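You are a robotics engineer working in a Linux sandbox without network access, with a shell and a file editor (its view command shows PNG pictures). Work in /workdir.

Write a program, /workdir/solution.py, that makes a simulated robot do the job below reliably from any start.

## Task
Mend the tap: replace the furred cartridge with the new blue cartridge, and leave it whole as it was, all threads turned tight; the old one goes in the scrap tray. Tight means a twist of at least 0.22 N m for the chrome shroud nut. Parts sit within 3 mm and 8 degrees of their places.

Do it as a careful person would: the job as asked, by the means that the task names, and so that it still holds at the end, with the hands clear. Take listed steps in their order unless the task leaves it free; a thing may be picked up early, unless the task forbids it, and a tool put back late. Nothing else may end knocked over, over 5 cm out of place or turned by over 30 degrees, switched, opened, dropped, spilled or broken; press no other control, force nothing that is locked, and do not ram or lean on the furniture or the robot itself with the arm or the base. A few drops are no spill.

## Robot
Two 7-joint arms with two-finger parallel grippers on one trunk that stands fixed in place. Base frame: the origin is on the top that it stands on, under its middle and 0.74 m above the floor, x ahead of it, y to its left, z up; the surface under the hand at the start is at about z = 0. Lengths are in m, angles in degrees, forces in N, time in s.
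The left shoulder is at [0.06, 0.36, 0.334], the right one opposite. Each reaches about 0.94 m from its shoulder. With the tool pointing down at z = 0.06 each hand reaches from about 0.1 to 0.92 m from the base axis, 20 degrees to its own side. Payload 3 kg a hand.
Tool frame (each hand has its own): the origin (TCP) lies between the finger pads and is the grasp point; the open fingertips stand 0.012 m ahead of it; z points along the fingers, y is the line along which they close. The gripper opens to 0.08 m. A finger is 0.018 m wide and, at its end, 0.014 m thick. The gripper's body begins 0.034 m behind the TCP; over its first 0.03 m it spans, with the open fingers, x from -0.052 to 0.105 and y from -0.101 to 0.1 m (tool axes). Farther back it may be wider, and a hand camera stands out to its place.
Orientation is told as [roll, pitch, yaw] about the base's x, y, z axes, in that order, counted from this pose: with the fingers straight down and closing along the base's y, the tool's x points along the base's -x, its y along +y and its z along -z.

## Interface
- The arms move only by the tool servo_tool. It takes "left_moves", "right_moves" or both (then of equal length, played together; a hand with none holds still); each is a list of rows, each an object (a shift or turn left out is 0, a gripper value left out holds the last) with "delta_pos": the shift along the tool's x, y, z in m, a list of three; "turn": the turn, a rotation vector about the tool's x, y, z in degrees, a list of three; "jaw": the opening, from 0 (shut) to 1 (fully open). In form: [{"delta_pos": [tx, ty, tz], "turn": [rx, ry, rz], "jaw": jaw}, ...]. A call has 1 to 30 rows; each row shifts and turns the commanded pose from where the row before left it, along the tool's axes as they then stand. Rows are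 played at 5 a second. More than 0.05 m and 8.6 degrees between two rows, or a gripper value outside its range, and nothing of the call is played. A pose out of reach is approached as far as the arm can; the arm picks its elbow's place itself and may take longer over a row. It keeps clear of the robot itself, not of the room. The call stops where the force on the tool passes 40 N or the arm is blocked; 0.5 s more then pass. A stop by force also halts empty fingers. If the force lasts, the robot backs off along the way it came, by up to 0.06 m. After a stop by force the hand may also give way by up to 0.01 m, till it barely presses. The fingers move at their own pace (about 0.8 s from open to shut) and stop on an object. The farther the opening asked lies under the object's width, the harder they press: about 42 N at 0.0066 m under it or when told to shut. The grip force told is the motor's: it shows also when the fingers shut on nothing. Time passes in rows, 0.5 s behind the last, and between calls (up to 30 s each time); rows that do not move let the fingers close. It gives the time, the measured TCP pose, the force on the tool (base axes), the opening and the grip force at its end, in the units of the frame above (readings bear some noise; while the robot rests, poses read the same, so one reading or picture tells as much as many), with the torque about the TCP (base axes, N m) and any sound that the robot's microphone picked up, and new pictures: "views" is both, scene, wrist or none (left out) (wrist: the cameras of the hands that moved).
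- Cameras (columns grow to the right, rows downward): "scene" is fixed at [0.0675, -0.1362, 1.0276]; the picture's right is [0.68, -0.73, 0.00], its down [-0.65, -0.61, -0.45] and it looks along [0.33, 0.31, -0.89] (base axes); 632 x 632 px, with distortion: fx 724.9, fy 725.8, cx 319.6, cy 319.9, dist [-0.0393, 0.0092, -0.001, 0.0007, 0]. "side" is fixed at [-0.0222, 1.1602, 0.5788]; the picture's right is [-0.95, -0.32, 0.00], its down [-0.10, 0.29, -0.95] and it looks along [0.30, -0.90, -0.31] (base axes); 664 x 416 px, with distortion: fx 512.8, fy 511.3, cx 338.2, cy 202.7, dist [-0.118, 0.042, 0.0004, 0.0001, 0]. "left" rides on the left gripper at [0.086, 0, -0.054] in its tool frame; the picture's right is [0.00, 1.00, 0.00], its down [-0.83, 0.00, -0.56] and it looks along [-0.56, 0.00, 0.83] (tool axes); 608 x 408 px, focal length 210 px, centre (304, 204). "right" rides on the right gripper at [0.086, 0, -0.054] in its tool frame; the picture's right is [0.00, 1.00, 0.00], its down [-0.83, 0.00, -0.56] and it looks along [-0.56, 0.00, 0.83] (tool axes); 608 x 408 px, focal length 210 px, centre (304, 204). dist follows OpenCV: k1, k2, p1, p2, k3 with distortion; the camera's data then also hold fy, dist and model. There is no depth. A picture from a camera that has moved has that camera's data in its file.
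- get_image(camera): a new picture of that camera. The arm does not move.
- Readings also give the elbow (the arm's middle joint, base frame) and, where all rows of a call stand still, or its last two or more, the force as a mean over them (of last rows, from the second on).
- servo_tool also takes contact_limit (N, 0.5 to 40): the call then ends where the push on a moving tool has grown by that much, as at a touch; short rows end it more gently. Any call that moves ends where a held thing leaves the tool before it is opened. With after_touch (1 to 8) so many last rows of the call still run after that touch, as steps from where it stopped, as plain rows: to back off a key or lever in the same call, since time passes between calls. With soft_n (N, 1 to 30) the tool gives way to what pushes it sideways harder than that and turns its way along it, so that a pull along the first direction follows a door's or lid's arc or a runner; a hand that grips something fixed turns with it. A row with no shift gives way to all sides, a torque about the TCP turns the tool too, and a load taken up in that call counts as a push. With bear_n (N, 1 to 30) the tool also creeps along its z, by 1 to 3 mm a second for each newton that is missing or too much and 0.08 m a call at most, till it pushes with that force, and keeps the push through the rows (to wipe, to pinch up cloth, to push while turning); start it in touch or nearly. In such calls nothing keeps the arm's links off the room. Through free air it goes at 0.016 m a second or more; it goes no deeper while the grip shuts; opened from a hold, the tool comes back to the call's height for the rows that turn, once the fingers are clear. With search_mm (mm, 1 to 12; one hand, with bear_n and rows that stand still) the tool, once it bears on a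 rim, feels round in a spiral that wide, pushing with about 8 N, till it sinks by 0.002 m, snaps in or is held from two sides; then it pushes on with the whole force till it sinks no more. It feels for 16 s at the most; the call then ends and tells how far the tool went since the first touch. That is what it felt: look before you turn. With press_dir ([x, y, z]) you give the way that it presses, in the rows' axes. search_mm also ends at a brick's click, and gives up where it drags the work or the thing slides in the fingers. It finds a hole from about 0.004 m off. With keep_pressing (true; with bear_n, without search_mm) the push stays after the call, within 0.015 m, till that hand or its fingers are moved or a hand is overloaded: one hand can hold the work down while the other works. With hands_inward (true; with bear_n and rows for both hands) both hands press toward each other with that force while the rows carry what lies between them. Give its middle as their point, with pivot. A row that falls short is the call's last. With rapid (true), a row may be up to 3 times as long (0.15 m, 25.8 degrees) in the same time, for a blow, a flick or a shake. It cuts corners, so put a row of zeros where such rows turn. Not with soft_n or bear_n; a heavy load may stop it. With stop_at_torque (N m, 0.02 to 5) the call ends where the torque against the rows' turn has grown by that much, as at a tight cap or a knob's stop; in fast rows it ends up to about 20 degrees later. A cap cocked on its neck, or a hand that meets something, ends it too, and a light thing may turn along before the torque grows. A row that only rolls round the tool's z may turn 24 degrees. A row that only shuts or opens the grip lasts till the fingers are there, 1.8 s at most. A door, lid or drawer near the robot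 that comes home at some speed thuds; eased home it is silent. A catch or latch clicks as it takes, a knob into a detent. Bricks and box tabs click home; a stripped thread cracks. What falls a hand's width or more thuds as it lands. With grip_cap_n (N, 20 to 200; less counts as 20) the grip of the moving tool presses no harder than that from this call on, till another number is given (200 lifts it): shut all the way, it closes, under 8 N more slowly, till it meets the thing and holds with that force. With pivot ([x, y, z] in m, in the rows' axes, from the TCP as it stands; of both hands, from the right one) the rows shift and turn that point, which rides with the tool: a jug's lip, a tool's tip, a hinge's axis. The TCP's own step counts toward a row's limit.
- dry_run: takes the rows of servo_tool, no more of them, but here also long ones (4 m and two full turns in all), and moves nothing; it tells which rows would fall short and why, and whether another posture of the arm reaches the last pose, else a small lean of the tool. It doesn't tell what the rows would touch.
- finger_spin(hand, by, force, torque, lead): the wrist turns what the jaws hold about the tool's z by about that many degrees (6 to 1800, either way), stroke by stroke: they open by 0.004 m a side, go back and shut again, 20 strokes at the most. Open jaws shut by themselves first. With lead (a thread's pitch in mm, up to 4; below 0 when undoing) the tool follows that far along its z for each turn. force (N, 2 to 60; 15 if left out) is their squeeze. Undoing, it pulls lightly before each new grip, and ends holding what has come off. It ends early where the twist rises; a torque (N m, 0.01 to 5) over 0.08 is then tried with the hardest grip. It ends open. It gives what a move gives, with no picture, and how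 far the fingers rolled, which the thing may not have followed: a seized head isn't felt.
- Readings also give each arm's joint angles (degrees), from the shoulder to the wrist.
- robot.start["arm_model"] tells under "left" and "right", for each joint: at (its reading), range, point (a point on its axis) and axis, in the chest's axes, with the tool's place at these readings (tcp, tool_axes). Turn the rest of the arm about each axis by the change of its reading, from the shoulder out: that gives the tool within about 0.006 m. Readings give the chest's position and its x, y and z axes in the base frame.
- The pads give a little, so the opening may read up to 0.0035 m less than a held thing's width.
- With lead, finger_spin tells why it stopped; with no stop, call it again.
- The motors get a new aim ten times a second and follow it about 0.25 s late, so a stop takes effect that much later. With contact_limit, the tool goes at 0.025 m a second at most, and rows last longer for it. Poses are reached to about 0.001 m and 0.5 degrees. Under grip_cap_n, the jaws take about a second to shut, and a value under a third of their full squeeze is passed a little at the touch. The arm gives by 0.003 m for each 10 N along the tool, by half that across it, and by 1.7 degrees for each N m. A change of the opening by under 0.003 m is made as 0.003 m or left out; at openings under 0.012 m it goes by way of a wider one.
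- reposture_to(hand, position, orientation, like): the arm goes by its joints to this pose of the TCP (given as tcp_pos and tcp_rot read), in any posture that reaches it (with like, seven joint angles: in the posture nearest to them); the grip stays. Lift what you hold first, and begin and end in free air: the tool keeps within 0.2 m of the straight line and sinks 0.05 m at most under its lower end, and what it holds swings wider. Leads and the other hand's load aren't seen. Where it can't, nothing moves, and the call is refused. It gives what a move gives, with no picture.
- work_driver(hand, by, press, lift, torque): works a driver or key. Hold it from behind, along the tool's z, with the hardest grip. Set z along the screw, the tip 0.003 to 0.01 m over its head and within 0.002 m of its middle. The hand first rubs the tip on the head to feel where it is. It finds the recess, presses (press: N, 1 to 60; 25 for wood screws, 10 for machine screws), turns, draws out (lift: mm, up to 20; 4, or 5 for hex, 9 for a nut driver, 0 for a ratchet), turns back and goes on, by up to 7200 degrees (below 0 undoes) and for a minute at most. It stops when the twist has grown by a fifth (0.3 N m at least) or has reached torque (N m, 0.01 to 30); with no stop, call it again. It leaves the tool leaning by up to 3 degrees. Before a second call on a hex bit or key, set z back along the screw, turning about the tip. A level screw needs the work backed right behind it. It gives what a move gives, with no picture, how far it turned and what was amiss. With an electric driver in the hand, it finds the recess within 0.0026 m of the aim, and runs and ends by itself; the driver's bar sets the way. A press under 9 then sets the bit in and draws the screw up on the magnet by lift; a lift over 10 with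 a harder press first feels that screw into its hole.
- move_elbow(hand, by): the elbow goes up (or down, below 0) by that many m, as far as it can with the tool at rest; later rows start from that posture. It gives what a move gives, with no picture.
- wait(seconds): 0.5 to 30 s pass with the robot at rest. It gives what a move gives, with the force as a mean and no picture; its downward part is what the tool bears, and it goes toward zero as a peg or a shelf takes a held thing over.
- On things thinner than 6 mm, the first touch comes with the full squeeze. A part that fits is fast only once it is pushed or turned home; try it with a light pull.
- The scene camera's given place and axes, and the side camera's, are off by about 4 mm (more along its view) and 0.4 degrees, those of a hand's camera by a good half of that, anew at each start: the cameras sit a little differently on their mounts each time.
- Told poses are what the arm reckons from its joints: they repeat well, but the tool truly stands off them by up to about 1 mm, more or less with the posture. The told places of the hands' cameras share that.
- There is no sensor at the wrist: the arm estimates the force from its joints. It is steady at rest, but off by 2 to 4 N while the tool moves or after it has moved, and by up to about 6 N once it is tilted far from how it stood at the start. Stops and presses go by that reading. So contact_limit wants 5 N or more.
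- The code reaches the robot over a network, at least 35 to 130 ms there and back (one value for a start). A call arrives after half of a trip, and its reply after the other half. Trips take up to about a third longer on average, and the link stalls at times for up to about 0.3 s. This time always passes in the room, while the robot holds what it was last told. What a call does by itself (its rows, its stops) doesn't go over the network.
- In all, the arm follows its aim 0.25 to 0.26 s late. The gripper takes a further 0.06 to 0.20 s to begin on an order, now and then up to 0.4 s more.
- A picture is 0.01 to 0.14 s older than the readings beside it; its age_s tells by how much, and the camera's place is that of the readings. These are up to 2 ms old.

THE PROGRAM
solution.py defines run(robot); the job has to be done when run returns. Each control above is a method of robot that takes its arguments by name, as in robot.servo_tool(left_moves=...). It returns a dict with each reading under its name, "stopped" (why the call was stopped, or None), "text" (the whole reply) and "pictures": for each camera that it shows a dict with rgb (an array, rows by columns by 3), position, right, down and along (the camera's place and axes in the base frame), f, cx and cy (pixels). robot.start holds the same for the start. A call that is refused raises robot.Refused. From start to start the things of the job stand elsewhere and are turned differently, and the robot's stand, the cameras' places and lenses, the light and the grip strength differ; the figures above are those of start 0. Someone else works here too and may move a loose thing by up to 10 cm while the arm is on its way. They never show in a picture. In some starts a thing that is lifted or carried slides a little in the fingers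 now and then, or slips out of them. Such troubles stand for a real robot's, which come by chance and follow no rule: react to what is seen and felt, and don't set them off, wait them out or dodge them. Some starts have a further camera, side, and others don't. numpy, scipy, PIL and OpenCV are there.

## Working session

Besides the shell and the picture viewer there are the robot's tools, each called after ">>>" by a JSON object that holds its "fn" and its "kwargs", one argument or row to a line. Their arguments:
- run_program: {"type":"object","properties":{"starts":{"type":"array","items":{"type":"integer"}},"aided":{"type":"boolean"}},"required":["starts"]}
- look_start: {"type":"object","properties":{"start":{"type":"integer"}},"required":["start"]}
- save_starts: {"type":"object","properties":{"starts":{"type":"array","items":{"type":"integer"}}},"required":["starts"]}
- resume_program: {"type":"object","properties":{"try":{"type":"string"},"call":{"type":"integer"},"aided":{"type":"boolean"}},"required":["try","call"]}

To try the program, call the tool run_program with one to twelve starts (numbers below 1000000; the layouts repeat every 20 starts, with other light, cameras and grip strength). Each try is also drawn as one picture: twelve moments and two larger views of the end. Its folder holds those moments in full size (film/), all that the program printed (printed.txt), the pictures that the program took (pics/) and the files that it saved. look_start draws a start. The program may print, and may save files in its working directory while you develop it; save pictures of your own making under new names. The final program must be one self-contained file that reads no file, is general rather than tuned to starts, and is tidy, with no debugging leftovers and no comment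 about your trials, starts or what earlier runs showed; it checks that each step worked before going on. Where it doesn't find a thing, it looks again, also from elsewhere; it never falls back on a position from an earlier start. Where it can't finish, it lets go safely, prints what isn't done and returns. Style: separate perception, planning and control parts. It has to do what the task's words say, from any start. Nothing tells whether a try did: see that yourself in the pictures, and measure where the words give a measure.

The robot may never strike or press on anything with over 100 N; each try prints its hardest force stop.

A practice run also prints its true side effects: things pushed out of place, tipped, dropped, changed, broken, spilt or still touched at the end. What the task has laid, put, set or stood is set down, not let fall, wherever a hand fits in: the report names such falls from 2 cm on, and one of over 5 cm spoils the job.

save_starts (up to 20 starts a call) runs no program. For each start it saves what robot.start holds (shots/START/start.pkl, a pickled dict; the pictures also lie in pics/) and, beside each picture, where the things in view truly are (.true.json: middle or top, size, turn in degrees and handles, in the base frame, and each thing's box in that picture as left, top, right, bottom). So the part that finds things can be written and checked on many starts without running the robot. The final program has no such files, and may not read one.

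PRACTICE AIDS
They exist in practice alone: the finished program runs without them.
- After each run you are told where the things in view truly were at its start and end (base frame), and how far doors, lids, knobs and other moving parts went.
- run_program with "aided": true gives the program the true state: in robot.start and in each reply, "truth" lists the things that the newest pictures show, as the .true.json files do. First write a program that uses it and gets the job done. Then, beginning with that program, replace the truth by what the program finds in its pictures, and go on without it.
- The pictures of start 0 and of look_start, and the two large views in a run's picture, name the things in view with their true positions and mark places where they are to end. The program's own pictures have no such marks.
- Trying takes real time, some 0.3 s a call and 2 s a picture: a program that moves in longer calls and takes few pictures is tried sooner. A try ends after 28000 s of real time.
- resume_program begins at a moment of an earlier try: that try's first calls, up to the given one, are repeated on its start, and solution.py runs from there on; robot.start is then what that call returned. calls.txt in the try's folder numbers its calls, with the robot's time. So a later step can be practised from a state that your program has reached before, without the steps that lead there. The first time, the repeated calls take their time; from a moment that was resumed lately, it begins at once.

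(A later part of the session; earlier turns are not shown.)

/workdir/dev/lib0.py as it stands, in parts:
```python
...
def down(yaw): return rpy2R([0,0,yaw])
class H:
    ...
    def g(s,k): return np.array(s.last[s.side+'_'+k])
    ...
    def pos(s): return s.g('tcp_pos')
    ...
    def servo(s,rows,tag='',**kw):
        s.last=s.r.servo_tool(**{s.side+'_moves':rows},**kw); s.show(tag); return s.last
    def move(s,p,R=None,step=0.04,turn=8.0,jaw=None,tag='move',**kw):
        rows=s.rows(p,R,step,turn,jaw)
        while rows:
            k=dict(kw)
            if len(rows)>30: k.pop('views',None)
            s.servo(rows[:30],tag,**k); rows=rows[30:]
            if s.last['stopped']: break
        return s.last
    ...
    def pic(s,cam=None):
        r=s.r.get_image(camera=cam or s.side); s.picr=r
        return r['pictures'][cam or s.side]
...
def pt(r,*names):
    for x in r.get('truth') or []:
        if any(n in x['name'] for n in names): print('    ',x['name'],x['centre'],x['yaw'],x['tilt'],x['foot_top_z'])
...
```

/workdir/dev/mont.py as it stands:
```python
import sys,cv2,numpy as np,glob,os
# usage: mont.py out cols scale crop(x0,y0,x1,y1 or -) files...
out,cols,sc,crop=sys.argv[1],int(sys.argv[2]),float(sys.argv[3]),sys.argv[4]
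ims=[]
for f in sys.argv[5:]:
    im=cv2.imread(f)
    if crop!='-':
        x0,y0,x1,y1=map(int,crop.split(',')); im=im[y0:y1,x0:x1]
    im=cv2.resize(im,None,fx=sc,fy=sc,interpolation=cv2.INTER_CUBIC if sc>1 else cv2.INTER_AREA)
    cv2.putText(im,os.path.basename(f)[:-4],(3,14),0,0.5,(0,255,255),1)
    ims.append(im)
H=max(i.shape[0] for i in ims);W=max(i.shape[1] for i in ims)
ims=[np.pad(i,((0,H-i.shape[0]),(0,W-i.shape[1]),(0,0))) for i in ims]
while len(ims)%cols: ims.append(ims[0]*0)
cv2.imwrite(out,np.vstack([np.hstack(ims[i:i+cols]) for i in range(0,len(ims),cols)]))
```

>>> {"fn": "resume_program", "kwargs": {
  "try": "010_start0",
  "call": 171,
  "aided": true
}}

```text
start 0: the program ran to its end; ended at 438 s after 19 calls; force stops 0; side effects: none; picture: runs/011_start0/film.png
truly, at the start (base frame, m): blue cartridge middle [0.259, 0.135, 0.042], turned -175.0 degrees; chrome shroud nut middle [0.385, -0.03, 0.104], turned -90.0 degrees; white tap head middle [0.385, -0.03, 0.137], turned -90.0 degrees; scrap top [0.403, 0.132, 0.016], turned 150.0 degrees; pillar tap leaflet middle [0.613, 0.029, 0.133], turned -92.0 degrees; yellow t-shirt middle [0.437, -0.295, 0.022], its own corners (two of the hem, then the upper outer ends) [[0.386, -0.318, 0.003], [0.441, -0.289, 0.002], [0.469, -0.357, 0.001], [0.393, -0.18, 0.002]], the middle of its top edge [0.482, -0.26, 0.002], 22% lying open; east sash window middle [1.015, -0.05, 0.552], slid to 0.0 (shut 0.0, open 0.45); scrap tray middle [0.403, 0.132, 0.023], turned 150.0 degrees
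truly, at the end (base frame, m): chrome shroud nut middle [0.385, -0.03, 0.104], turned -133.0 degrees; white tap head middle [0.385, -0.03, 0.138], turned -90.0 degrees; furred cartridge middle [0.404, 0.133, 0.046], turned -90.0 degrees; scrap top [0.403, 0.132, 0.016], turned 150.0 degrees; pillar tap body middle [0.357, -0.03, 0.057], turned -90.0 degrees; tap parts board middle [0.355, 0.065, 0.006], turned -90.0 degrees; scrap tray middle [0.403, 0.132, 0.023], turned 150.0 degrees; pillar tap leaflet middle [0.613, 0.029, 0.133], turned -92.0 degrees; yellow t-shirt middle [0.437, -0.295, 0.022], its own corners (two of the hem, then the upper outer ends) [[0.386, -0.318, 0.003], [0.441, -0.289, 0.002], [0.469, -0.357, 0.001], [0.393, -0.18, 0.002]], the middle of its top edge [0.482, -0.26, 0.002], 22% lying open; tray goods board middle [0.365, -0.125, -0.179], turned -90.0 degrees
truly, parts that move: east sash window slides from 0 (shut) to 450 (open) mm: 0 at the start, 0 to 0 on the way, 0 at the end
asked; the commanded pose now lies on the row's line, as far along as the tool got"]
jaw t 421.9 p [0.2692 0.0627 0.0314] r [ 0.000e+00 -1.000e-01  1.125e+02] F [ 0.3  0.  -0.7] T [ 0.01  0.1  -0.08] w 0.0419 g 42.2 | []
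move t 423.3 p [0.2696 0.0603 0.1809] r [ 0.000e+00 -1.000e-01  1.124e+02] F [-0.6 -0.4 -4.5] T [ 0.18 -0.05 -0.07] w 0.0419 g 41.5 | []
     white tap head [0.269, 0.061, 0.176] -90.0 0 [0.161, 0.19]
move t 424.7 p [ 0.3858 -0.0293  0.1792] r [ 1.000e-01 -4.000e-01  1.126e+02] F [ 0.3  0.  -1.1] T [-0.06  0.15 -0.05] w 0.0419 g 42.0 | []
move t 426.8 p [ 0.3847 -0.0298  0.1583] r [ 1.000e-01 -4.000e-01  1.126e+02] F [ 1.2  0.  -0.8] T [0.05 0.15 0.02] w 0.0419 g 42.2 | []
     white tap head [0.384, -0.029, 0.153] -90.0 0 [0.139, 0.168]
move t 428.2 p [ 0.3854 -0.0303  0.1559] r [ 1.000e-01 -4.000e-01  1.126e+02] F [ 1.1 -0.8 -0.9] T [ 0.05  0.15 -0.13] w 0.0419 g 42.4 | ["stopped in row 4 (right hand): the force on the tool changed by as much as was asked; the commanded pose now lies on the row's line, as far along as the tool got"]
     white tap head [0.385, -0.029, 0.151] -90.0 0 [0.136, 0.165]
push t 429.4 p [ 0.3854 -0.0305  0.1557] r [ 1.000e-01 -3.000e-01  1.126e+02] F [ 0.2 -1.9  1.9] T [ 0.01  0.2  -0.15] w 0.0419 g 41.7 | []
push t 430.6 p [ 0.3854 -0.0305  0.1556] r [ 1.000e-01 -3.000e-01  1.126e+02] F [ 1.  -4.2  5.3] T [-0.04  0.19 -0.14] w 0.0419 g 42.0 | []
push t 431.7 p [ 0.3854 -0.0304  0.1556] r [ 1.000e-01 -2.000e-01  1.126e+02] F [ 0.3 -5.1  8.1] T [-0.07  0.21 -0.14] w 0.0419 g 41.5 | []
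push t 432.9 p [ 0.3854 -0.0304  0.1555] r [ 1.000e-01 -2.000e-01  1.126e+02] F [-0.4 -6.  11. ] T [-0.1   0.23 -0.15] w 0.0419 g 41.9 | []
push t 434.1 p [ 0.3851 -0.0305  0.1495] r [ 1.000e-01 -3.000e-01  1.126e+02] F [ 3.  -2.5 -0.5] T [0.13 0.19 0.13] w 0.0419 g 41.9 | []
push t 435.2 p [ 0.3851 -0.0305  0.1491] r [ 1.000e-01 -4.000e-01  1.126e+02] F [ 1.2 -0.6 -1. ] T [0.1  0.09 0.08] w 0.0419 g 41.7 | []
push t 436.4 p [ 0.385  -0.0302  0.1482] r [ 1.000e-01 -3.000e-01  1.125e+02] F [ 2.4 -3.1 -0.1] T [0.08 0.01 0.18] w 0.0419 g 42.1 | []
jaw t 437.4 p [ 0.3848 -0.0303  0.1468] r [ 1.000e-01 -3.000e-01  1.125e+02] F [ 0.4 -0.5  0.2] T [ 0.12 -0.06  0.14] w 0.0701 g 0.0 | []
move t 438.3 p [ 0.3851 -0.0302  0.1908] r [  0.   -0.3 112.5] F [-0.2  0.4 -3.7] T [-0.03  0.03  0.05] w 0.0701 g 0.1 | []
     chrome shroud nut [0.385, -0.03, 0.104] -133.0 0 [0.09, 0.119]
     white tap head [0.385, -0.03, 0.138] -90.0 0 [0.123, 0.152]
```

```bash
cd /workdir; d=$(ls -d runs/* | tail -1); echo $d; head -12 $d/printed.txt | cut -c1-260; tail -1 $d/calls.txt
```

```text
runs/011_start0
jaw t 408.4 p [ 0.3855 -0.0294  0.1064] r [ 0.  -0.3 31.3] F [-1.   0.6 -1.7] T [ 0.06 -0.01  0.05] w 0.0752 g 0.1 | []
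move t 409.5 p [ 0.3846 -0.0304  0.1899] r [ 0.  -0.3 31.3] F [ 1.2  0.1 -3.6] T [-0.02  0.04 -0.17] w 0.0752 g 0.1 | []
move t 412.3 p [0.2689 0.0625 0.1895] r [-3.000e-01  1.000e-01  1.126e+02] F [ 1.4 -1.9 -1.6] T [ 0.35  0.2  -0.09] w 0.0752 g 0.1 | []
move t 418.1 p [0.2679 0.0614 0.0605] r [  0.2   0.2 112.3] F [ 0.1  0.1 -0.1] T [0.06 0.2  0.11] w 0.0752 g 0.0 | []
move t 420.3 p [0.2698 0.0625 0.0315] r [  0.4  -0.2 112.4] F [0.1 0.  0.5] T [-0.04 -0.1   0.  ] w 0.0752 g 0.1 | ["stopped in row 7 (right hand): the force on the tool changed by as much as was asked; the commanded pose now lies on the row's line, as far alo
jaw t 421.9 p [0.2692 0.0627 0.0314] r [ 0.000e+00 -1.000e-01  1.125e+02] F [ 0.3  0.  -0.7] T [ 0.01  0.1  -0.08] w 0.0419 g 42.2 | []
move t 423.3 p [0.2696 0.0603 0.1809] r [ 0.000e+00 -1.000e-01  1.124e+02] F [-0.6 -0.4 -4.5] T [ 0.18 -0.05 -0.07] w 0.0419 g 41.5 | []
     white tap head [0.269, 0.061, 0.176] -90.0 0 [0.161, 0.19]
move t 424.7 p [ 0.3858 -0.0293  0.1792] r [ 1.000e-01 -4.000e-01  1.126e+02] F [ 0.3  0.  -1.1] T [-0.06  0.15 -0.05] w 0.0419 g 42.0 | []
move t 426.8 p [ 0.3847 -0.0298  0.1583] r [ 1.000e-01 -4.000e-01  1.126e+02] F [ 1.2  0.  -0.8] T [0.05 0.15 0.02] w 0.0419 g 42.2 | []
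     white tap head [0.384, -0.029, 0.153] -90.0 0 [0.139, 0.168]
move t 428.2 p [ 0.3854 -0.0303  0.1559] r [ 1.000e-01 -4.000e-01  1.126e+02] F [ 1.1 -0.8 -0.9] T [ 0.05  0.15 -0.13] w 0.0419 g 42.4 | ["stopped in row 4 (right hand): the force on the tool changed by as much as was asked; the commanded pose now lies on the 
190 438.3 s servo_tool
```

```bash
cd /workdir; python3 dev/mont.py v/a.png 4 2.4 205,150,405,370 $(ls runs/011_start0/pics/*_right.png | tail -4)
```

```text
(no output)
```

View /workdir/v/a.png

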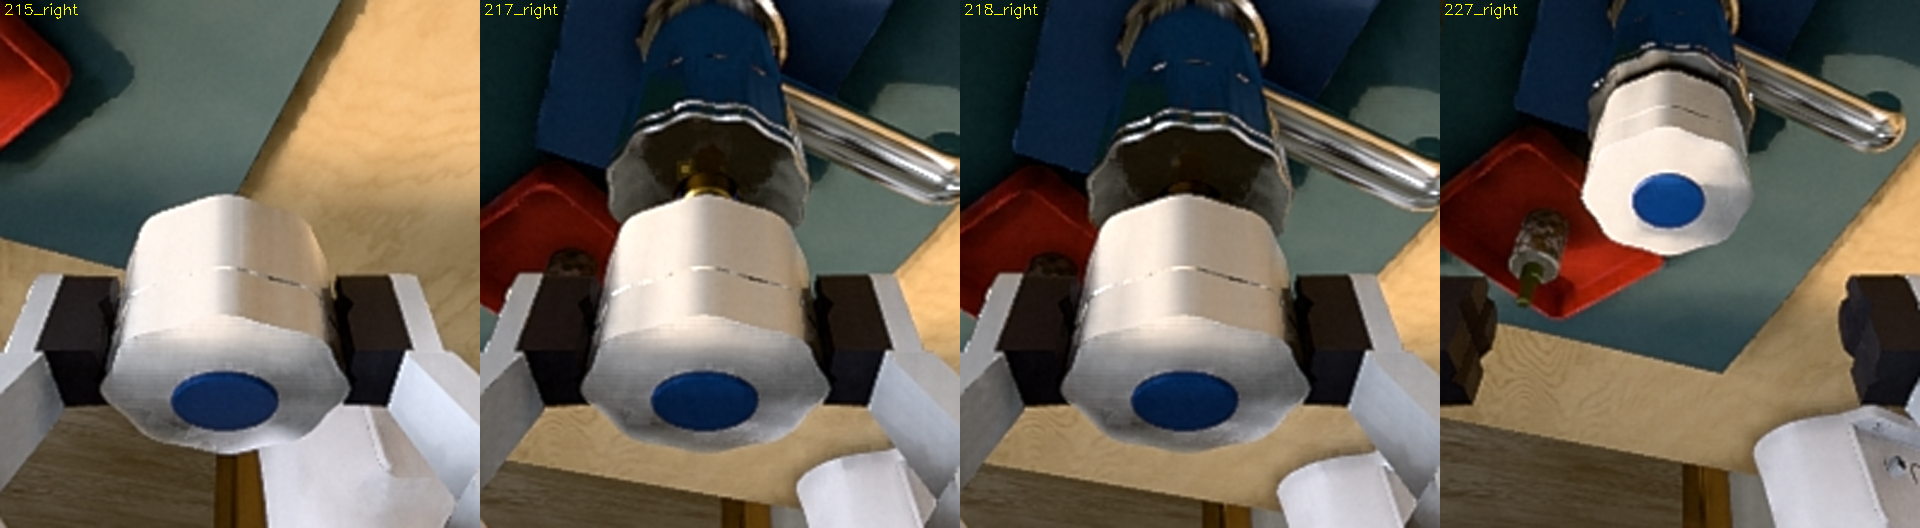

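```bash
cd /workdir/dev; sed -n 68,73p ../runs/006_start0/calls.txt; cat >> lib0.py <<'EOF'
def quiet(h): h.show=lambda tag='':None
def ex(h): return [x[:60] for x in h.last['text'].split('\n') if x.startswith(('heard','stopped')) or 'reach' in x or 'since' in x]
EOF
cat > e11.py <<'EOF'
def run(robot):
    h=H(robot,'left'); quiet(h)
    c=np.array([0.385,-0.03,0.])
    for off in [(0.001,0),(0.0015,0),(0.002,0),(0.003,0),(-0.002,0),(0,0.001),(0,0.002),(0,0.003)]:
        p=c+[off[0],off[1],0]
        h.move(p+[0,0,0.16],down(0),step=0.01)
        h.move(p+[0,0,0.143],down(0),step=0.003)
        a=h.pos-c
        h.move([h.pos[0],h.pos[1],0.112],step=0.002,contact_limit=8)
        print(off,np.round(a*1000,1),'->',np.round((h.pos-c)*1000,1),h.g('contact_force'),ex(h))
        if h.pos[2]>0.12:
            t=h.last['t']
            h.servo([{}]*10,bear_n=6,search_mm=4)
            print('   search',np.round((h.pos-c)*1000,1),h.g('contact_force'),h.last['t']-t,[x for x in h.last['text'].split('\n') if not x.startswith(('left','right','chest','t:','stops'))])
        h.move([h.pos[0],h.pos[1],0.15],step=0.005)
    h.servo([{}],views='wrist'); pt(h.last,'blue')
EOF
cat lib0.py e11.py > ../solution.py
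```

```text
68 194.6 s servo_tool
69 196.6 s servo_tool
70 198.2 s servo_tool
71 198.9 s servo_tool
72 203.0 s servo_tool
73 205.1 s servo_tool
```

>>> {"fn": "resume_program", "kwargs": {
  "try": "006_start0",
  "call": 71,
  "aided": true
}}

```text
start 0: the program ran to its end; ended at 279 s after 36 calls; force stops 0; side effects: tp new is still touched; picture: runs/012_start0/film.png
truly, at the start (base frame, m): blue cartridge middle [0.259, 0.135, 0.042], turned -175.0 degrees; chrome shroud nut middle [0.385, -0.03, 0.104], turned -90.0 degrees; white tap head middle [0.385, -0.03, 0.137], turned -90.0 degrees; scrap top [0.403, 0.132, 0.016], turned 150.0 degrees; pillar tap leaflet middle [0.613, 0.029, 0.133], turned -92.0 degrees; yellow t-shirt middle [0.437, -0.295, 0.022], its own corners (two of the hem, then the upper outer ends) [[0.386, -0.318, 0.003], [0.441, -0.289, 0.002], [0.469, -0.357, 0.001], [0.393, -0.18, 0.002]], the middle of its top edge [0.482, -0.26, 0.002], 22% lying open; east sash window middle [1.015, -0.05, 0.552], slid to 0.0 (shut 0.0, open 0.45); scrap tray middle [0.403, 0.132, 0.023], turned 150.0 degrees
truly, at the end (base frame, m): blue cartridge middle [0.386, -0.029, 0.144], turned -174.0 degrees; chrome shroud nut middle [0.305, 0.214, 0.027], turned 180.0 degrees; white tap head middle [0.269, 0.062, 0.027], turned -90.0 degrees; furred cartridge middle [0.404, 0.133, 0.046], turned -90.0 degrees; scrap top [0.403, 0.132, 0.016], turned 150.0 degrees; pillar tap body middle [0.357, -0.03, 0.057], turned -90.0 degrees; tap parts board middle [0.355, 0.065, 0.006], turned -90.0 degrees; scrap tray middle [0.403, 0.132, 0.023], turned 150.0 degrees; pillar tap leaflet middle [0.613, 0.029, 0.133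], turned -92.0 degrees; yellow t-shirt middle [0.437, -0.295, 0.022], its own corners (two of the hem, then the upper outer ends) [[0.386, -0.318, 0.003], [0.441, -0.289, 0.002], [0.469, -0.357, 0.001], [0.393, -0.18, 0.002]], the middle of its top edge [0.482, -0.26, 0.002], 22% lying open; tray goods board middle [0.365, -0.125, -0.179], turned -90.0 degrees; east sash window middle [1.015, -0.05, 0.552], slid to 0.0 (shut 0.0, open 0.45)
truly, parts that move: east sash window slides from 0 (shut) to 450 (open) mm: 0 at the start, 0 to 0 on the way, 0 at the end
(0.001, 0) [  1.5  -0.5 142.9] -> [  0.7  -0.5 114.9] [-0.1  0.6  0.5] ['stopped in row 16 (left hand): the force on the tool changed']
(0.0015, 0) [  1.   -0.4 143.7] -> [  0.8  -0.3 114.9] [-0.2 -0.5  0.6] ['stopped in row 16 (left hand): the force on the tool changed']
(0.002, 0) [  1.   -0.2 142.4] -> [  1.2   0.2 114.8] [-0.2  0.5  0.9] ['stopped in row 16 (left hand): the force on the tool changed']
(0.003, 0) [  4.   -0.2 143. ] -> [  3.   -0.3 137.8] [ 0.2  0.  -1.1] ['stopped in row 6 (left hand): the force on the tool changed ']
   search [  0.9  -0.8 114.7] [ 0.5 -0.3 -1. ] 5.099999999999994 ['the left tool went since the first touch: [-0.0019, -0.0003, -0.023]', 'stopped in row 10 (left hand): it sank and bears again, or is held from two sides; the commanded pose is now the measured one']
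(-0.002, 0) [ -2.3   0.9 143.5] -> [ -2.8   0.4 138.3] [-0.5 -0.1 -1.7] ['stopped in row 5 (left hand): the force on the tool changed ']
   search [  0.8   0.  114.4] [ 1.   0.4 -0.6] 5.799999999999983 ['the left tool went since the first touch: [0.0034, -0.0002, -0.0238]', 'stopped in row 10 (left hand): it sank and bears again, or is held from two sides; the commanded pose is now the measured one']
(0, 0.001) [  0.9   1.2 143.5] -> [  0.6   0.4 114.9] [ 0.1 -0.3 -0.7] ['stopped in row 16 (left hand): the force on the tool changed']
(0, 0.002) [  0.7   2.2 143. ] -> [  0.7   0.5 114.7] [-2.5 -1.9  4.5] []
(0, 0.003) [  0.4   2.4 142.9] -> [  0.8   1.5 136.6] [ 0.1 -0.9  0.1] ['stopped in row 7 (left hand): the force on the tool changed ']
   search [  0.8   0.2 114.3] [ 0.7 -1.2 -0.8] 4.2999999999999545 ['the left tool went since the first touch: [0.0001, -0.001, -0.022]', 'stopped in row 10 (left hand): it sank and bears again, or is held from two sides; the commanded pose is now the measured one']
     blue cartridge [0.386, -0.029, 0.144] -174.0 0 [0.114, 0.174]
```

```bash
cd /workdir; d=$(ls -d runs/* | tail -1); echo $d; head -8 $d/printed.txt | cut -c1-360
```

```text
runs/012_start0
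(0.001, 0) [  1.5  -0.5 142.9] -> [  0.7  -0.5 114.9] [-0.1  0.6  0.5] ['stopped in row 16 (left hand): the force on the tool changed']
(0.0015, 0) [  1.   -0.4 143.7] -> [  0.8  -0.3 114.9] [-0.2 -0.5  0.6] ['stopped in row 16 (left hand): the force on the tool changed']
(0.002, 0) [  1.   -0.2 142.4] -> [  1.2   0.2 114.8] [-0.2  0.5  0.9] ['stopped in row 16 (left hand): the force on the tool changed']
(0.003, 0) [  4.   -0.2 143. ] -> [  3.   -0.3 137.8] [ 0.2  0.  -1.1] ['stopped in row 6 (left hand): the force on the tool changed ']
   search [  0.9  -0.8 114.7] [ 0.5 -0.3 -1. ] 5.099999999999994 ['the left tool went since the first touch: [-0.0019, -0.0003, -0.023]', 'stopped in row 10 (left hand): it sank and bears again, or is held from two sides; the commanded pose is now the measured one']
(-0.002, 0) [ -2.3   0.9 143.5] -> [ -2.8   0.4 138.3] [-0.5 -0.1 -1.7] ['stopped in row 5 (left hand): the force on the tool changed ']
   search [  0.8   0.  114.4] [ 1.   0.4 -0.6] 5.799999999999983 ['the left tool went since the first touch: [0.0034, -0.0002, -0.0238]', 'stopped in row 10 (left hand): it sank and bears again, or is held from two sides; the commanded pose is now the measured one']
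(0, 0.001) [  0.9   1.2 143.5] -> [  0.6   0.4 114.9] [ 0.1 -0.3 -0.7] ['stopped in row 16 (left hand): the force on the tool changed']
```

```bash
cd /workdir/dev; cat > e12.py <<'EOF'
def tilt(yaw,t): return down(yaw)@Rot.from_rotvec([0,np.radians(t),0]).as_matrix()
def run(robot):
    h=H(robot,'right'); quiet(h)
    p=np.array([0.66,-0.28,0.0])
    h.move(p+[0,0,0.3],down(0),jaw=0.5)
    for yaw,ts in ((90,(-20,-30,-40,-50,-60)),(-90,(30,45,55,65,75,85))):
        h.move(p+[0,0,0.2],down(0)); h.move(p+[0,0,0.2],down(yaw))
        for t in ts:
            R=tilt(yaw,t)
            h.move(p+[0,0,0.12],R); e0=ex(h)
            h.move(p+[0,0,0.0],R,step=0.004,contact_limit=7)
            print(yaw,t,'toolx_z',round(R[2,0],2),h.pos,round(np.degrees(np.arccos(-h.R[2,2])),1),h.g('contact_force'),h.g('wrist_torque'),e0,ex(h))
            if t in(-40,65): h.pic('side')
            h.move(p+[0,0,0.12],R)
        h.move(p+[0,0,0.2],down(yaw))
EOF
cat lib0.py e12.py > ../solution.py
```

```text
(no output)
```

>>> {"fn": "run_program", "kwargs": {
  "starts": [0]
}}

```text
start 0: the program ran to its end; ended at 104 s after 42 calls; force stops 1, the hardest at 40 N; side effects: none; picture: runs/013_start0/film.png
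truly, at the start (base frame, m): blue cartridge middle [0.259, 0.135, 0.042], turned -175.0 degrees; chrome shroud nut middle [0.385, -0.03, 0.104], turned -90.0 degrees; white tap head middle [0.385, -0.03, 0.137], turned -90.0 degrees; scrap top [0.403, 0.132, 0.016], turned 150.0 degrees; pillar tap leaflet middle [0.613, 0.029, 0.133], turned -92.0 degrees; yellow t-shirt middle [0.437, -0.295, 0.022], its own corners (two of the hem, then the upper outer ends) [[0.386, -0.318, 0.003], [0.441, -0.289, 0.002], [0.469, -0.357, 0.001], [0.393, -0.18, 0.002]], the middle of its top edge [0.482, -0.26, 0.002], 22% lying open; east sash window middle [1.015, -0.05, 0.552], slid to 0.0 (shut 0.0, open 0.45); scrap tray middle [0.403, 0.132, 0.023], turned 150.0 degrees
truly, at the end (base frame, m): blue cartridge middle [0.259, 0.135, 0.042], turned -175.0 degrees; chrome shroud nut middle [0.385, -0.03, 0.104], turned -90.0 degrees; white tap head middle [0.385, -0.03, 0.137], turned -90.0 degrees; scrap top [0.403, 0.132, 0.016], turned 150.0 degrees; yellow t-shirt middle [0.437, -0.295, 0.022], its own corners (two of the hem, then the upper outer ends) [[0.386, -0.318, 0.003], [0.441, -0.289, 0.002], [0.469, -0.357, 0.001], [0.393, -0.18, 0.002]], the middle of its top edge [0.482, -0.26, 0.002], 22% lying open; pillar tap leaflet middle [0.62, 0.033, 0.133], turned -90.0 degrees; folded green t-shirt middle [0.435, -0.56, 0.031], turned -89.0 degrees; folded blue t-shirt middle [0.445, -0.556, 0.01], turned -91.0 degrees; pillar tap body middle [0.357, -0.03, 0.057], turned -90.0 degrees; scrap tray middle [0.403, 0.132, 0.023], turned 150.0 degrees
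truly, parts that move: east sash window slides from 0 (shut) to 450 (open) mm: 0 at the start, 0 to 0 on the way, 0 at the end
90 -20 toolx_z -0.34 [ 0.6598 -0.2798  0.0147] 20.0 [-1.4  0.3 -0.4] [ 0.15 -0.08 -0.02] [] ['stopped in row 30 (right hand): the force on the tool change']
90 -30 toolx_z -0.5 [ 0.661  -0.2786  0.0152] 30.1 [-1.2  1.3 -0.5] [-0.15  0.    0.02] [] ['stopped in row 29 (right hand): the force on the tool change']
90 -40 toolx_z -0.64 [ 0.6605 -0.2796  0.024 ] 39.8 [ 0.5  0.9 -2.7] [ 0.08 -0.01  0.02] [] ['stopped in row 27 (right hand): the force on the tool change']
90 -50 toolx_z -0.77 [ 0.6602 -0.2808  0.042 ] 50.2 [-1.7  3.9  0.6] [-0.38 -0.12  0.02] [] ['stopped in row 21 (right hand): the force on the tool change']
90 -60 toolx_z -0.87 [ 0.6596 -0.2807  0.06  ] 59.9 [-0.1  2.7 -2.5] [-0.07 -0.06  0.04] [] ['stopped in row 17 (right hand): the force on the tool change']
-90 30 toolx_z 0.5 [ 0.6598 -0.2805  0.0153] 29.8 [-0.4  1.  -2.7] [ 0.02  0.05 -0.07] [] ['stopped in row 28 (right hand): the force on the tool change']
-90 45 toolx_z 0.71 [ 0.6607 -0.282   0.0153] 45.0 [-0.2  3.8 -1.3] [-0.21  0.15  0.03] [] ['stopped in row 29 (right hand): the force on the tool change']
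-90 55 toolx_z 0.82 [ 0.6611 -0.2812  0.0168] 54.9 [-2.2  2.1 -1. ] [-0.11 -0.19 -0.16] [] ['stopped in row 29 (right hand): the force on the tool change']
-90 65 toolx_z 0.91 [ 0.6608 -0.2806  0.028 ] 64.8 [-0.7  1.9 -1.1] [-0.04 -0.01 -0.03] [] ['stopped in row 26 (right hand): the force on the tool change']
-90 75 toolx_z 0.97 [ 0.6615 -0.2806  0.0388] 75.2 [-0.7  4.6 -1.8] [-0.05  0.01  0.1 ] [] ['stopped in row 22 (right hand): the force on the tool change']
-90 85 toolx_z 1.0 [ 0.6606 -0.2792  0.0479] 84.9 [-0.7  3.7 -1. ] [-0.18 -0.11  0.01] [] ['stopped in row 20 (right hand): the force on the tool change']
```

```bash
cd /workdir; d=$(ls -d runs/* | tail -1); echo $d; cat $d/printed.txt | cut -c1-260
```

```text
runs/013_start0
90 -20 toolx_z -0.34 [ 0.6598 -0.2798  0.0147] 20.0 [-1.4  0.3 -0.4] [ 0.15 -0.08 -0.02] [] ['stopped in row 30 (right hand): the force on the tool change']
90 -30 toolx_z -0.5 [ 0.661  -0.2786  0.0152] 30.1 [-1.2  1.3 -0.5] [-0.15  0.    0.02] [] ['stopped in row 29 (right hand): the force on the tool change']
90 -40 toolx_z -0.64 [ 0.6605 -0.2796  0.024 ] 39.8 [ 0.5  0.9 -2.7] [ 0.08 -0.01  0.02] [] ['stopped in row 27 (right hand): the force on the tool change']
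90 -50 toolx_z -0.77 [ 0.6602 -0.2808  0.042 ] 50.2 [-1.7  3.9  0.6] [-0.38 -0.12  0.02] [] ['stopped in row 21 (right hand): the force on the tool change']
90 -60 toolx_z -0.87 [ 0.6596 -0.2807  0.06  ] 59.9 [-0.1  2.7 -2.5] [-0.07 -0.06  0.04] [] ['stopped in row 17 (right hand): the force on the tool change']
-90 30 toolx_z 0.5 [ 0.6598 -0.2805  0.0153] 29.8 [-0.4  1.  -2.7] [ 0.02  0.05 -0.07] [] ['stopped in row 28 (right hand): the force on the tool change']
-90 45 toolx_z 0.71 [ 0.6607 -0.282   0.0153] 45.0 [-0.2  3.8 -1.3] [-0.21  0.15  0.03] [] ['stopped in row 29 (right hand): the force on the tool change']
-90 55 toolx_z 0.82 [ 0.6611 -0.2812  0.0168] 54.9 [-2.2  2.1 -1. ] [-0.11 -0.19 -0.16] [] ['stopped in row 29 (right hand): the force on the tool change']
-90 65 toolx_z 0.91 [ 0.6608 -0.2806  0.028 ] 64.8 [-0.7  1.9 -1.1] [-0.04 -0.01 -0.03] [] ['stopped in row 26 (right hand): the force on the tool change']
-90 75 toolx_z 0.97 [ 0.6615 -0.2806  0.0388] 75.2 [-0.7  4.6 -1.8] [-0.05  0.01  0.1 ] [] ['stopped in row 22 (right hand): the force on the tool change']
-90 85 toolx_z 1.0 [ 0.6606 -0.2792  0.0479] 84.9 [-0.7  3.7 -1. ] [-0.18 -0.11  0.01] [] ['stopped in row 20 (right hand): the force on the tool change']
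```

```bash
mkdir -p /workdir/dev; cd /workdir/dev; cat > base1.py <<'EOF'
import numpy as np, cv2, pickle
from scipy.spatial.transform import Rotation
UP=np.array([0,0,1.])
DOWN=np.diag([-1.,1.,-1.])
def attitude(yaw,tilt=0.):
    return Rotation.from_euler('z',yaw,degrees=True).as_matrix()@DOWN@Rotation.from_euler('y',tilt,degrees=True).as_matrix()
def wrap(a,period=360.): return (a+period/2)%period-period/2
class Arm:
    def __init__(s,robot,side):
        s.robot,s.side=robot,side
        s.reply=robot.start; s.yaw=0.;s.tilt=0.
        s.resync()
        s.shoulder=np.array(robot.start['arm_model'][side]['point'][0][:2])
    def read(s,k): return np.array(s.reply[f'{s.side}_{k}'])
    @property
    def pos(s): return s.read('tcp_pos')
    @property
    def rot(s): return Rotation.from_euler('xyz',s.read('tcp_rot'),degrees=True).as_matrix()@DOWN
    def resync(s):
        s.aim,s.aimR=s.pos,s.rot
        y=s.rot[:,1]; s.yaw+=wrap(np.degrees(np.arctan2(-y[0],y[1]))-s.yaw)
        s.tilt=np.degrees(np.arctan2(s.rot[2,0],-s.rot[2,2]))
    def rows(s,p,yaw,tilt,step):
        p=np.array(p,float)
        n=int(np.ceil(max(1e-3,np.linalg.norm(p-s.aim)/step,np.hypot(yaw-s.yaw,tilt-s.tilt)/8.)))
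        P,R=s.aim,s.aimR; out=[]
        for k in np.arange(1,n+1)/n:
            Pn=s.aim+k*(p-s.aim); Rn=attitude(s.yaw+k*(yaw-s.yaw),s.tilt+k*(tilt-s.tilt))
            out.append({'delta_pos':(R.T@(Pn-P)).tolist(),'turn':Rotation.from_matrix(R.T@Rn).as_rotvec(degrees=True).tolist()})
            P,R=Pn,Rn
        return out
    def servo(s,rows,**kw):
        s.reply=s.robot.servo_tool(**{s.side+'_moves':rows},**kw); return s.reply
    def notes(s): return [x[:110] for x in s.reply['text'].split('\n') if not x.startswith(('left_','right_','chest','t:','stops so')) and 'joints allow' not in x]
    def go(s,p,yaw=None,tilt=0.,step=0.035,jaw=None,settle=False,**kw):
        yaw=s.yaw if yaw is None else yaw
        rows=s.rows(p,yaw,tilt,step)
        if jaw is not None: rows[0]['jaw']=jaw/0.08
        if settle: rows+=[{}]
        ok=True
        while rows and ok:
            s.servo(rows[:30],**kw); rows=rows[30:]
            ok=not s.reply['stopped'] and 'out of reach' not in s.reply['text']
        if ok:
            s.aim=np.array(p,float); s.yaw,s.tilt=yaw,tilt; s.aimR=attitude(yaw,tilt)
            ERR.append(np.r_[(s.pos-s.aim)*1000,step])
            s.aim=s.aim+0.3*(s.pos-s.aim)
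            s.aimR=s.aimR@Rotation.from_rotvec(0.3*Rotation.from_matrix(s.aimR.T@s.rot).as_rotvec()).as_matrix()
        else: s.resync()
        n=[x for x in s.notes() if 'as much as was asked' not in x]
        if n: print('   t',s.reply['t'],s.side,s.pos,n)
        return ok
    def jaw(s,w,**kw): s.servo([{'jaw':w/0.08}],**kw); return float(s.read('width'))
    def roll(s,dyaw,dz=0.,per=20.,**kw):
        n=int(np.ceil(abs(dyaw)/per))
        s.servo([{'turn':[0,0,-dyaw/n],'delta_pos':[0,0,-dz/n]}]*n,**kw)
        s.yaw+=dyaw
        if s.reply['stopped'] or 'out of reach' in s.reply['text']: s.resync(); return False
        s.aim=s.aim+dz*UP; s.aimR=s.aimR@Rotation.from_euler('z',-dyaw,degrees=True).as_matrix()
        return True
ERR=[]
SHOTS=[]
TRUTH={}
def shot(arm,tag,cam=None):
    cam=cam or arm.side
    r=arm.robot.get_image(camera=cam); p=r['pictures'][cam]
    T={x['name']:x for x in r.get('truth') or []}; TRUTH.update(T)
    d={k:v for k,v in p.items() if k!='rgb'}
    d.update(png=cv2.imencode('.png',p['rgb'][:,:,::-1])[1],tag=tag,cam=cam,tcp=arm.pos,rot=arm.rot,width=float(arm.read('width')),truth=T,t=arm.reply['t'])
    SHOTS.append(d); return T
EOF
cat > b1.py <<'EOF'
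class Lost(Exception): pass
NAMES={'head':'white tap head','nut':'chrome shroud nut','old':'furred cartridge','new':'blue cartridge'}
def hand_points(w):
    P=[]
    def box(x,y,z):
        g=np.meshgrid(*[np.linspace(a,b,max(2,int((b-a)/0.008)+1)) for a,b in (x,y,z)]); P.append(np.stack([a.ravel() for a in g],1))
    box((-0.052,0.052),(-0.101,0.101),(-0.035,-0.034)); box((0.05,0.105),(-0.035,0.035),(-0.035,-0.034))
    for z in np.linspace(-0.034,0.012,8):
        o=0.014+max(0,-0.004-z)*0.9
        for sg in(1,-1):
            a,b=sorted((sg*w/2,sg*(w/2+o))); box((-0.01,0.01),(a,b),(z,z+1e-4))
    return np.vstack(P)
def heightmap(tap,skip=()):
    Hm=np.zeros((400,400),np.float32)
    def px(p): return (np.array(p)[...,::-1]+[0.5,0.2])/0.004
    def rect(c,s,yaw,h):
        R=attitude(yaw)[:2,:2]; q=np.array([[1,1],[1,-1],[-1,-1],[-1,1]])*np.array(s)/2@R.T+c
        m=np.zeros_like(Hm); cv2.fillConvexPoly(m,np.round(px(q)).astype(np.int32),h); np.maximum(Hm,m,out=Hm)
    t=tap[:2]
    rect(t,(0.12,0.16),0,0.032); rect(t,(0.07,0.07),0,0.152); rect(t+[-0.06,0],(0.125,0.04),0,0.085)
    rect(t+[0.3,0.1],(0.35,0.6),0,0.25); rect(t+[0.05,-0.3],(0.25,0.3),0,0.07); rect([0.02,0],(0.16,0.14),0,0.5)
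    for n,x in TRUTH.items():
        if n in skip: continue
        if n=='scrap tray': rect(x['centre'][:2],(0.13,0.11),x['yaw'],0.034)
        if n in NAMES.values(): rect(x['centre'][:2],(0.06,0.06),0,x['foot_top_z'][1])
    return lambda P: Hm[np.round((P[:,0]+0.2)/0.004).astype(int),np.round((P[:,1]+0.5)/0.004).astype(int)]
def free(hm,p,yaw,w):
    P=hand_points(w)@attitude(yaw).T+p
    return (P[:,2]-hm(P)).min()>0.003
def heading(arm,p): d=p[:2]-arm.shoulder; return np.degrees(np.arctan2(d[1],d[0]))
def run(robot):
    try: job(robot)
    except Lost as e: print('LOST',e)
    finally:
        pickle.dump(SHOTS,open('shots.pkl','wb')); E=np.array(ERR)
        print('err fast',E[E[:,3]>0.02,:3].std(0).round(2),'slow',E[E[:,3]<0.02,:3].std(0).round(2))
def job(robot):
    R,L=Arm(robot,'right'),Arm(robot,'left')
    TRUTH.update({x['name']:x for x in robot.start['truth']})
    L.go([0.27,0.72,0.42],50); R.go([0.27,-0.72,0.42],-50)
    shot(R,'scene','scene')
    tap=np.array(TRUTH[NAMES['head']]['centre']); tap[2]=0
    first={k:np.array(v['centre']) for k,v in TRUTH.items() if 'centre' in v}
    def moved(tag):
        for k,v in TRUTH.items():
            if 'centre' not in v: continue
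            c=np.array(v['centre'])
            if k in first and np.linalg.norm(c-first[k])>0.004 and k not in busy: print('MOVED',tag,k,first[k],c,v.get('yaw'),v.get('tilt'),'t',R.reply['t'])
            first[k]=c
    busy=set()
    def look(tag): T=shot(R,tag); moved(tag); return T
    Y=round(heading(R,tap)+45)
    R.go(tap+[-0.08,0.1,0.36],0,settle=True); look('survey')
    for dy,z,off in ((-90,0.24,0),(-45,0.19,0),(0,0.24,0.03),(45,0.19,0),(90,0.24,0),(0,0.19,0)):
        R.go(tap+[0,off,z],Y+dy,settle=True); look('calib')
    def carry(name,*a,**k):
        ok=R.go(*a,**k)
        if R.read('width')<{'head':0.034,'nut':0.044,'old':0.022,'new':0.022}[name] or 'left the tool' in R.reply['text']:
            print('SLIP',name,R.pos,R.reply['t']); robot.wait(seconds=2)
            R.go(R.pos*[1,1,0]+[0,0,0.3],jaw=0.08,settle=True); shot(R,'lost'); R.go([0.27,-0.72,0.42],-50); shot(R,'lost','scene')
            print('   lies',{k:TRUTH[NAMES[name]].get(k) for k in('centre','yaw','tilt')}); raise Lost(name)
        return ok
    def inhand(name,tag):
        T=look('held_'+name); x=T.get(NAMES[name])
        if x: print('  held',name,tag,(R.rot.T@(np.array(x['centre'])-R.pos)*1000).round(1),x['tilt'],round(wrap(x['yaw']-R.yaw)),R.read('width'))
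    def spot(name,yaw0):
        hm=heightmap(tap,[NAMES[name]]); best=None
        for x in np.arange(-0.135,0.07,0.01):
            for y in np.arange(0.04,0.26,0.01):
                p=tap+[x,y,0.031]; ring=p+0.04*np.array([[np.cos(a),np.sin(a),0] for a in np.arange(0,6.3,0.5)])
                if hm(ring).max()>0.0: continue
                for yw in np.arange(-30,200,15.):
                    c=np.hypot(x,y)+abs(yw-Y)*1e-4
                    if (best is None or c<best[0]) and free(hm,p,yw,0.066): best=(c,p,yw)
        return best[1],best[2]
    def park(name):
        p,yw=spot(name,Y)
        carry(name,[p[0],p[1],R.aim[2]],yw); carry(name,p+[0,0,0.015]); inhand(name,'park')
        carry(name,p-[0,0,0.008],step=0.003,contact_limit=5); print('  parked',name,R.pos,yw)
        R.jaw(0.066); R.go(p+[0,0,0.07],settle=True); T=look('free_'+name); busy.discard(NAMES[name]); R.go([p[0],p[1],0.19]); return yw
    def pick(name,dz,w,yaw=None):
        for k in range(3):
            p=np.array(TRUTH[NAMES[name]]['centre'])+[0,0,dz]; hm=heightmap(tap,[NAMES[name]]); h=heading(R,p)+45
            ys=sorted(np.arange(h-110,h+110,10.),key=lambda y:abs(y-(yaw if yaw is not None else h)))
            yw=next((y for y in ys if free(hm,p,y,w)),ys[0])
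            R.go([p[0],p[1],0.19],yw-50,jaw=w,settle=True); look('far_'+name)
            if np.linalg.norm(np.array(TRUTH[NAMES[name]]['centre'])+[0,0,dz]-p)>0.004: continue
            R.go([p[0],p[1],0.12],yw+50,settle=True); look('near_'+name)
            R.go([p[0],p[1],p[2]+0.05],yw,settle=True); look('near_'+name)
            if np.linalg.norm(np.array(TRUTH[NAMES[name]]['centre'])+[0,0,dz]-p)>0.004: R.go([p[0],p[1],0.19]); continue
            R.go(p,step=0.008,contact_limit=10); look('at_'+name); busy.add(NAMES[name])
            print('  pick',name,R.pos,yw,R.jaw(0)); inhand(name,'grip'); return
    # head
    busy.add(NAMES['head'])
    R.go(tap+[0,0,0.141],Y,step=0.008); print('head width',R.jaw(0),R.read('gripper_force'))
    inhand('head','grip'); carry('head',tap+[0,0,0.175],step=0.003); inhand('head','off'); yh=park('head')
    # nut
    busy.add(NAMES['nut'])
    R.go(tap+[0,0,0.19],Y-90,jaw=0.066,settle=True); look('tap_nut'); z=0.109
    R.go(tap+[0,0,z],step=0.008)
    for k in range(7):
        w=R.jaw(0); ok=R.roll(180,0.00075); z+=0.00075
        print('  undo',k,w,R.pos,R.read('contact_force'),R.notes())
        if k<6: R.jaw(0.064); R.roll(-180)
    inhand('nut','loose'); carry('nut',tap+[0,0,0.168],step=0.004); inhand('nut','off'); yn=park('nut')
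    # old
    R.go(tap+[0,0,0.18],Y,jaw=0.05,settle=True); look('tap_old'); busy.add(NAMES['old'])
    R.go(tap+[0,0,0.1155],step=0.008); print('old width',R.jaw(0)); inhand('old','grip'); carry('old',tap+[0,0,0.16],step=0.005); inhand('old','off')
    for k in range(2):
        c=np.array(TRUTH['scrap tray']['centre']); d=c[:2]-R.shoulder; r=np.linalg.norm(d); c[:2]-=d/r*np.clip(r-0.77,0,0.028)
        carry('old',[c[0],c[1],0.16],heading(R,c)); inhand('old','tray')
    carry('old',[c[0],c[1],0.07]); carry('old',[c[0],c[1],0.045],step=0.003,contact_limit=5); R.jaw(0.045); R.go([c[0],c[1],0.12],settle=True); look('free_old'); R.go([c[0],c[1],0.19])
    if TRUTH[NAMES['new']]['tilt']>30: print('LYING'); return
    # new
    pick('new',0.0075,0.056); carry('new',R.aim*[1,1,0]+[0,0,0.16]); inhand('new','up'); carry('new',tap+[0,0,0.16],Y); carry('new',tap+[0,0,0.148],step=0.003); inhand('new','pre')
    def seat(name,z,force):
        carry(name,tap+[0,0,z-0.003],step=0.002,contact_limit=7); print('  touch',name,(R.pos-tap)*1000)
        if R.pos[2]>z+0.0025:
            R.servo([{}]*10,bear_n=force,search_mm=4); R.resync(); print('  search',(R.pos-tap)*1000,R.notes())
    seat('new',0.1155,8); R.jaw(0.05); R.go(tap+[0,0,0.19],settle=True); look('tap_new')
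    pick('nut',0.0045,0.066,yn); carry('nut',R.aim*[1,1,0]+[0,0,0.175]); inhand('nut','up'); carry('nut',tap+[0,0,0.175],Y+90); carry('nut',tap+[0,0,0.165],step=0.003); inhand('nut','pre')
    seat('nut',0.1135,8)
    for k in range(9):
        ok=R.roll(-180,-0.00075,per=12,stop_at_torque=0.35)
        print('  screw',k,R.pos,round(R.yaw-Y),R.read('contact_force'),R.read('wrist_torque')[2],R.notes())
        if not ok:
            for j in range(4):
                T=[]
                for i in range(4): R.servo([{}]); T.append(R.read('wrist_torque')[2])
                print('    Tz',T,R.read('tcp_rot')[2])
                if np.mean(T)>0.5: break
                R.roll(-5,per=2.5)
            if np.mean(T)>0.5: break
        R.jaw(0.064); R.roll(Y+90-R.yaw); R.jaw(0)
    R.jaw(0.066); R.go(tap+[0,0,0.19],Y,settle=True); T=look('tap_done'); print('  nut',T[NAMES['nut']]['centre'])
    pick('head',0.0045,0.06,yh); carry('head',R.aim*[1,1,0]+[0,0,0.175]); inhand('head','up'); carry('head',tap+[0,0,0.175],Y); carry('head',tap+[0,0,0.165],step=0.003); inhand('head','pre')
    seat('head',0.142,10)
    for i in range(8):
        R.servo([{'delta_pos':[0,0,0.0015]},{}]); print('  press',R.pos[2],R.read('contact_force'),R.notes())
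        if 'click' in R.reply['text'] or R.read('contact_force')[2]>32: break
    R.jaw(0.06); R.resync(); R.go(tap+[0,0,0.22],settle=True); T=look('end'); print('END',T[NAMES['head']])
EOF
cat base1.py b1.py > ../solution.py
```

```text
(no output)
```

>>> {"fn": "run_program", "kwargs": {
  "starts": [1],
  "aided": true
}}

```text
start 1: the program ran to its end; ended at 47 s after 26 calls; force stops 0; side effects: none; picture: runs/014_start1/film.png
truly, at the start (base frame, m): blue cartridge middle [0.305, 0.202, 0.042], turned -149.0 degrees; chrome shroud nut middle [0.385, -0.03, 0.104], turned -90.0 degrees; white tap head middle [0.385, -0.03, 0.137], turned -90.0 degrees; scrap top [0.415, 0.175, 0.016], turned -90.0 degrees; pillar tap leaflet middle [0.614, 0.073, 0.133], turned -91.0 degrees; scrap tray middle [0.415, 0.175, 0.023], turned -90.0 degrees; yellow t-shirt middle [0.437, -0.295, 0.022], its own corners (two of the hem, then the upper outer ends) [[0.387, -0.318, 0.003], [0.441, -0.289, 0.002], [0.469, -0.357, 0.001], [0.393, -0.18, 0.002]], the middle of its top edge [0.482, -0.26, 0.002], 22% lying open; pillar tap body middle [0.357, -0.03, 0.057], turned -90.0 degrees
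truly, at the end (base frame, m): blue cartridge middle [0.305, 0.202, 0.042], turned -149.0 degrees; chrome shroud nut middle [0.385, -0.03, 0.104], turned -90.0 degrees; white tap head middle [0.385, -0.03, 0.138], turned -90.0 degrees; scrap top [0.415, 0.175, 0.016], turned -90.0 degrees
head width 0.0422 44.2
  held head grip [-0.1 -0.3  3.4] 0 -180 0.0422
   t 36.3 right [ 0.3851 -0.0301  0.1755] ['heard: pop', 'stopped in row 12 (right hand): the held thing left the tool; the commanded pose is now the measured one']
SLIP head [ 0.3851 -0.0301  0.1755] 36.3
   lies {'centre': [0.385, -0.03, 0.138], 'yaw': -90.0, 'tilt': 0}
LOST head
err fast [0.43 0.4  0.49] slow [0. 0. 0.]
```

```bash
cd /workdir; d=$(ls -d runs/* | tail -1); echo $d; ls $d; cat $d/printed.txt | cut -c1-200 | head -40
```

```text
runs/014_start1
calls.txt
film
film.png
pics
printed.txt
shots.pkl
solution.py
head width 0.0422 44.2
  held head grip [-0.1 -0.3  3.4] 0 -180 0.0422
   t 36.3 right [ 0.3851 -0.0301  0.1755] ['heard: pop', 'stopped in row 12 (right hand): the held thing left the tool; the commanded pose is now the measured one']
SLIP head [ 0.3851 -0.0301  0.1755] 36.3
   lies {'centre': [0.385, -0.03, 0.138], 'yaw': -90.0, 'tilt': 0}
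LOST head
err fast [0.43 0.4  0.49] slow [0. 0. 0.]
```

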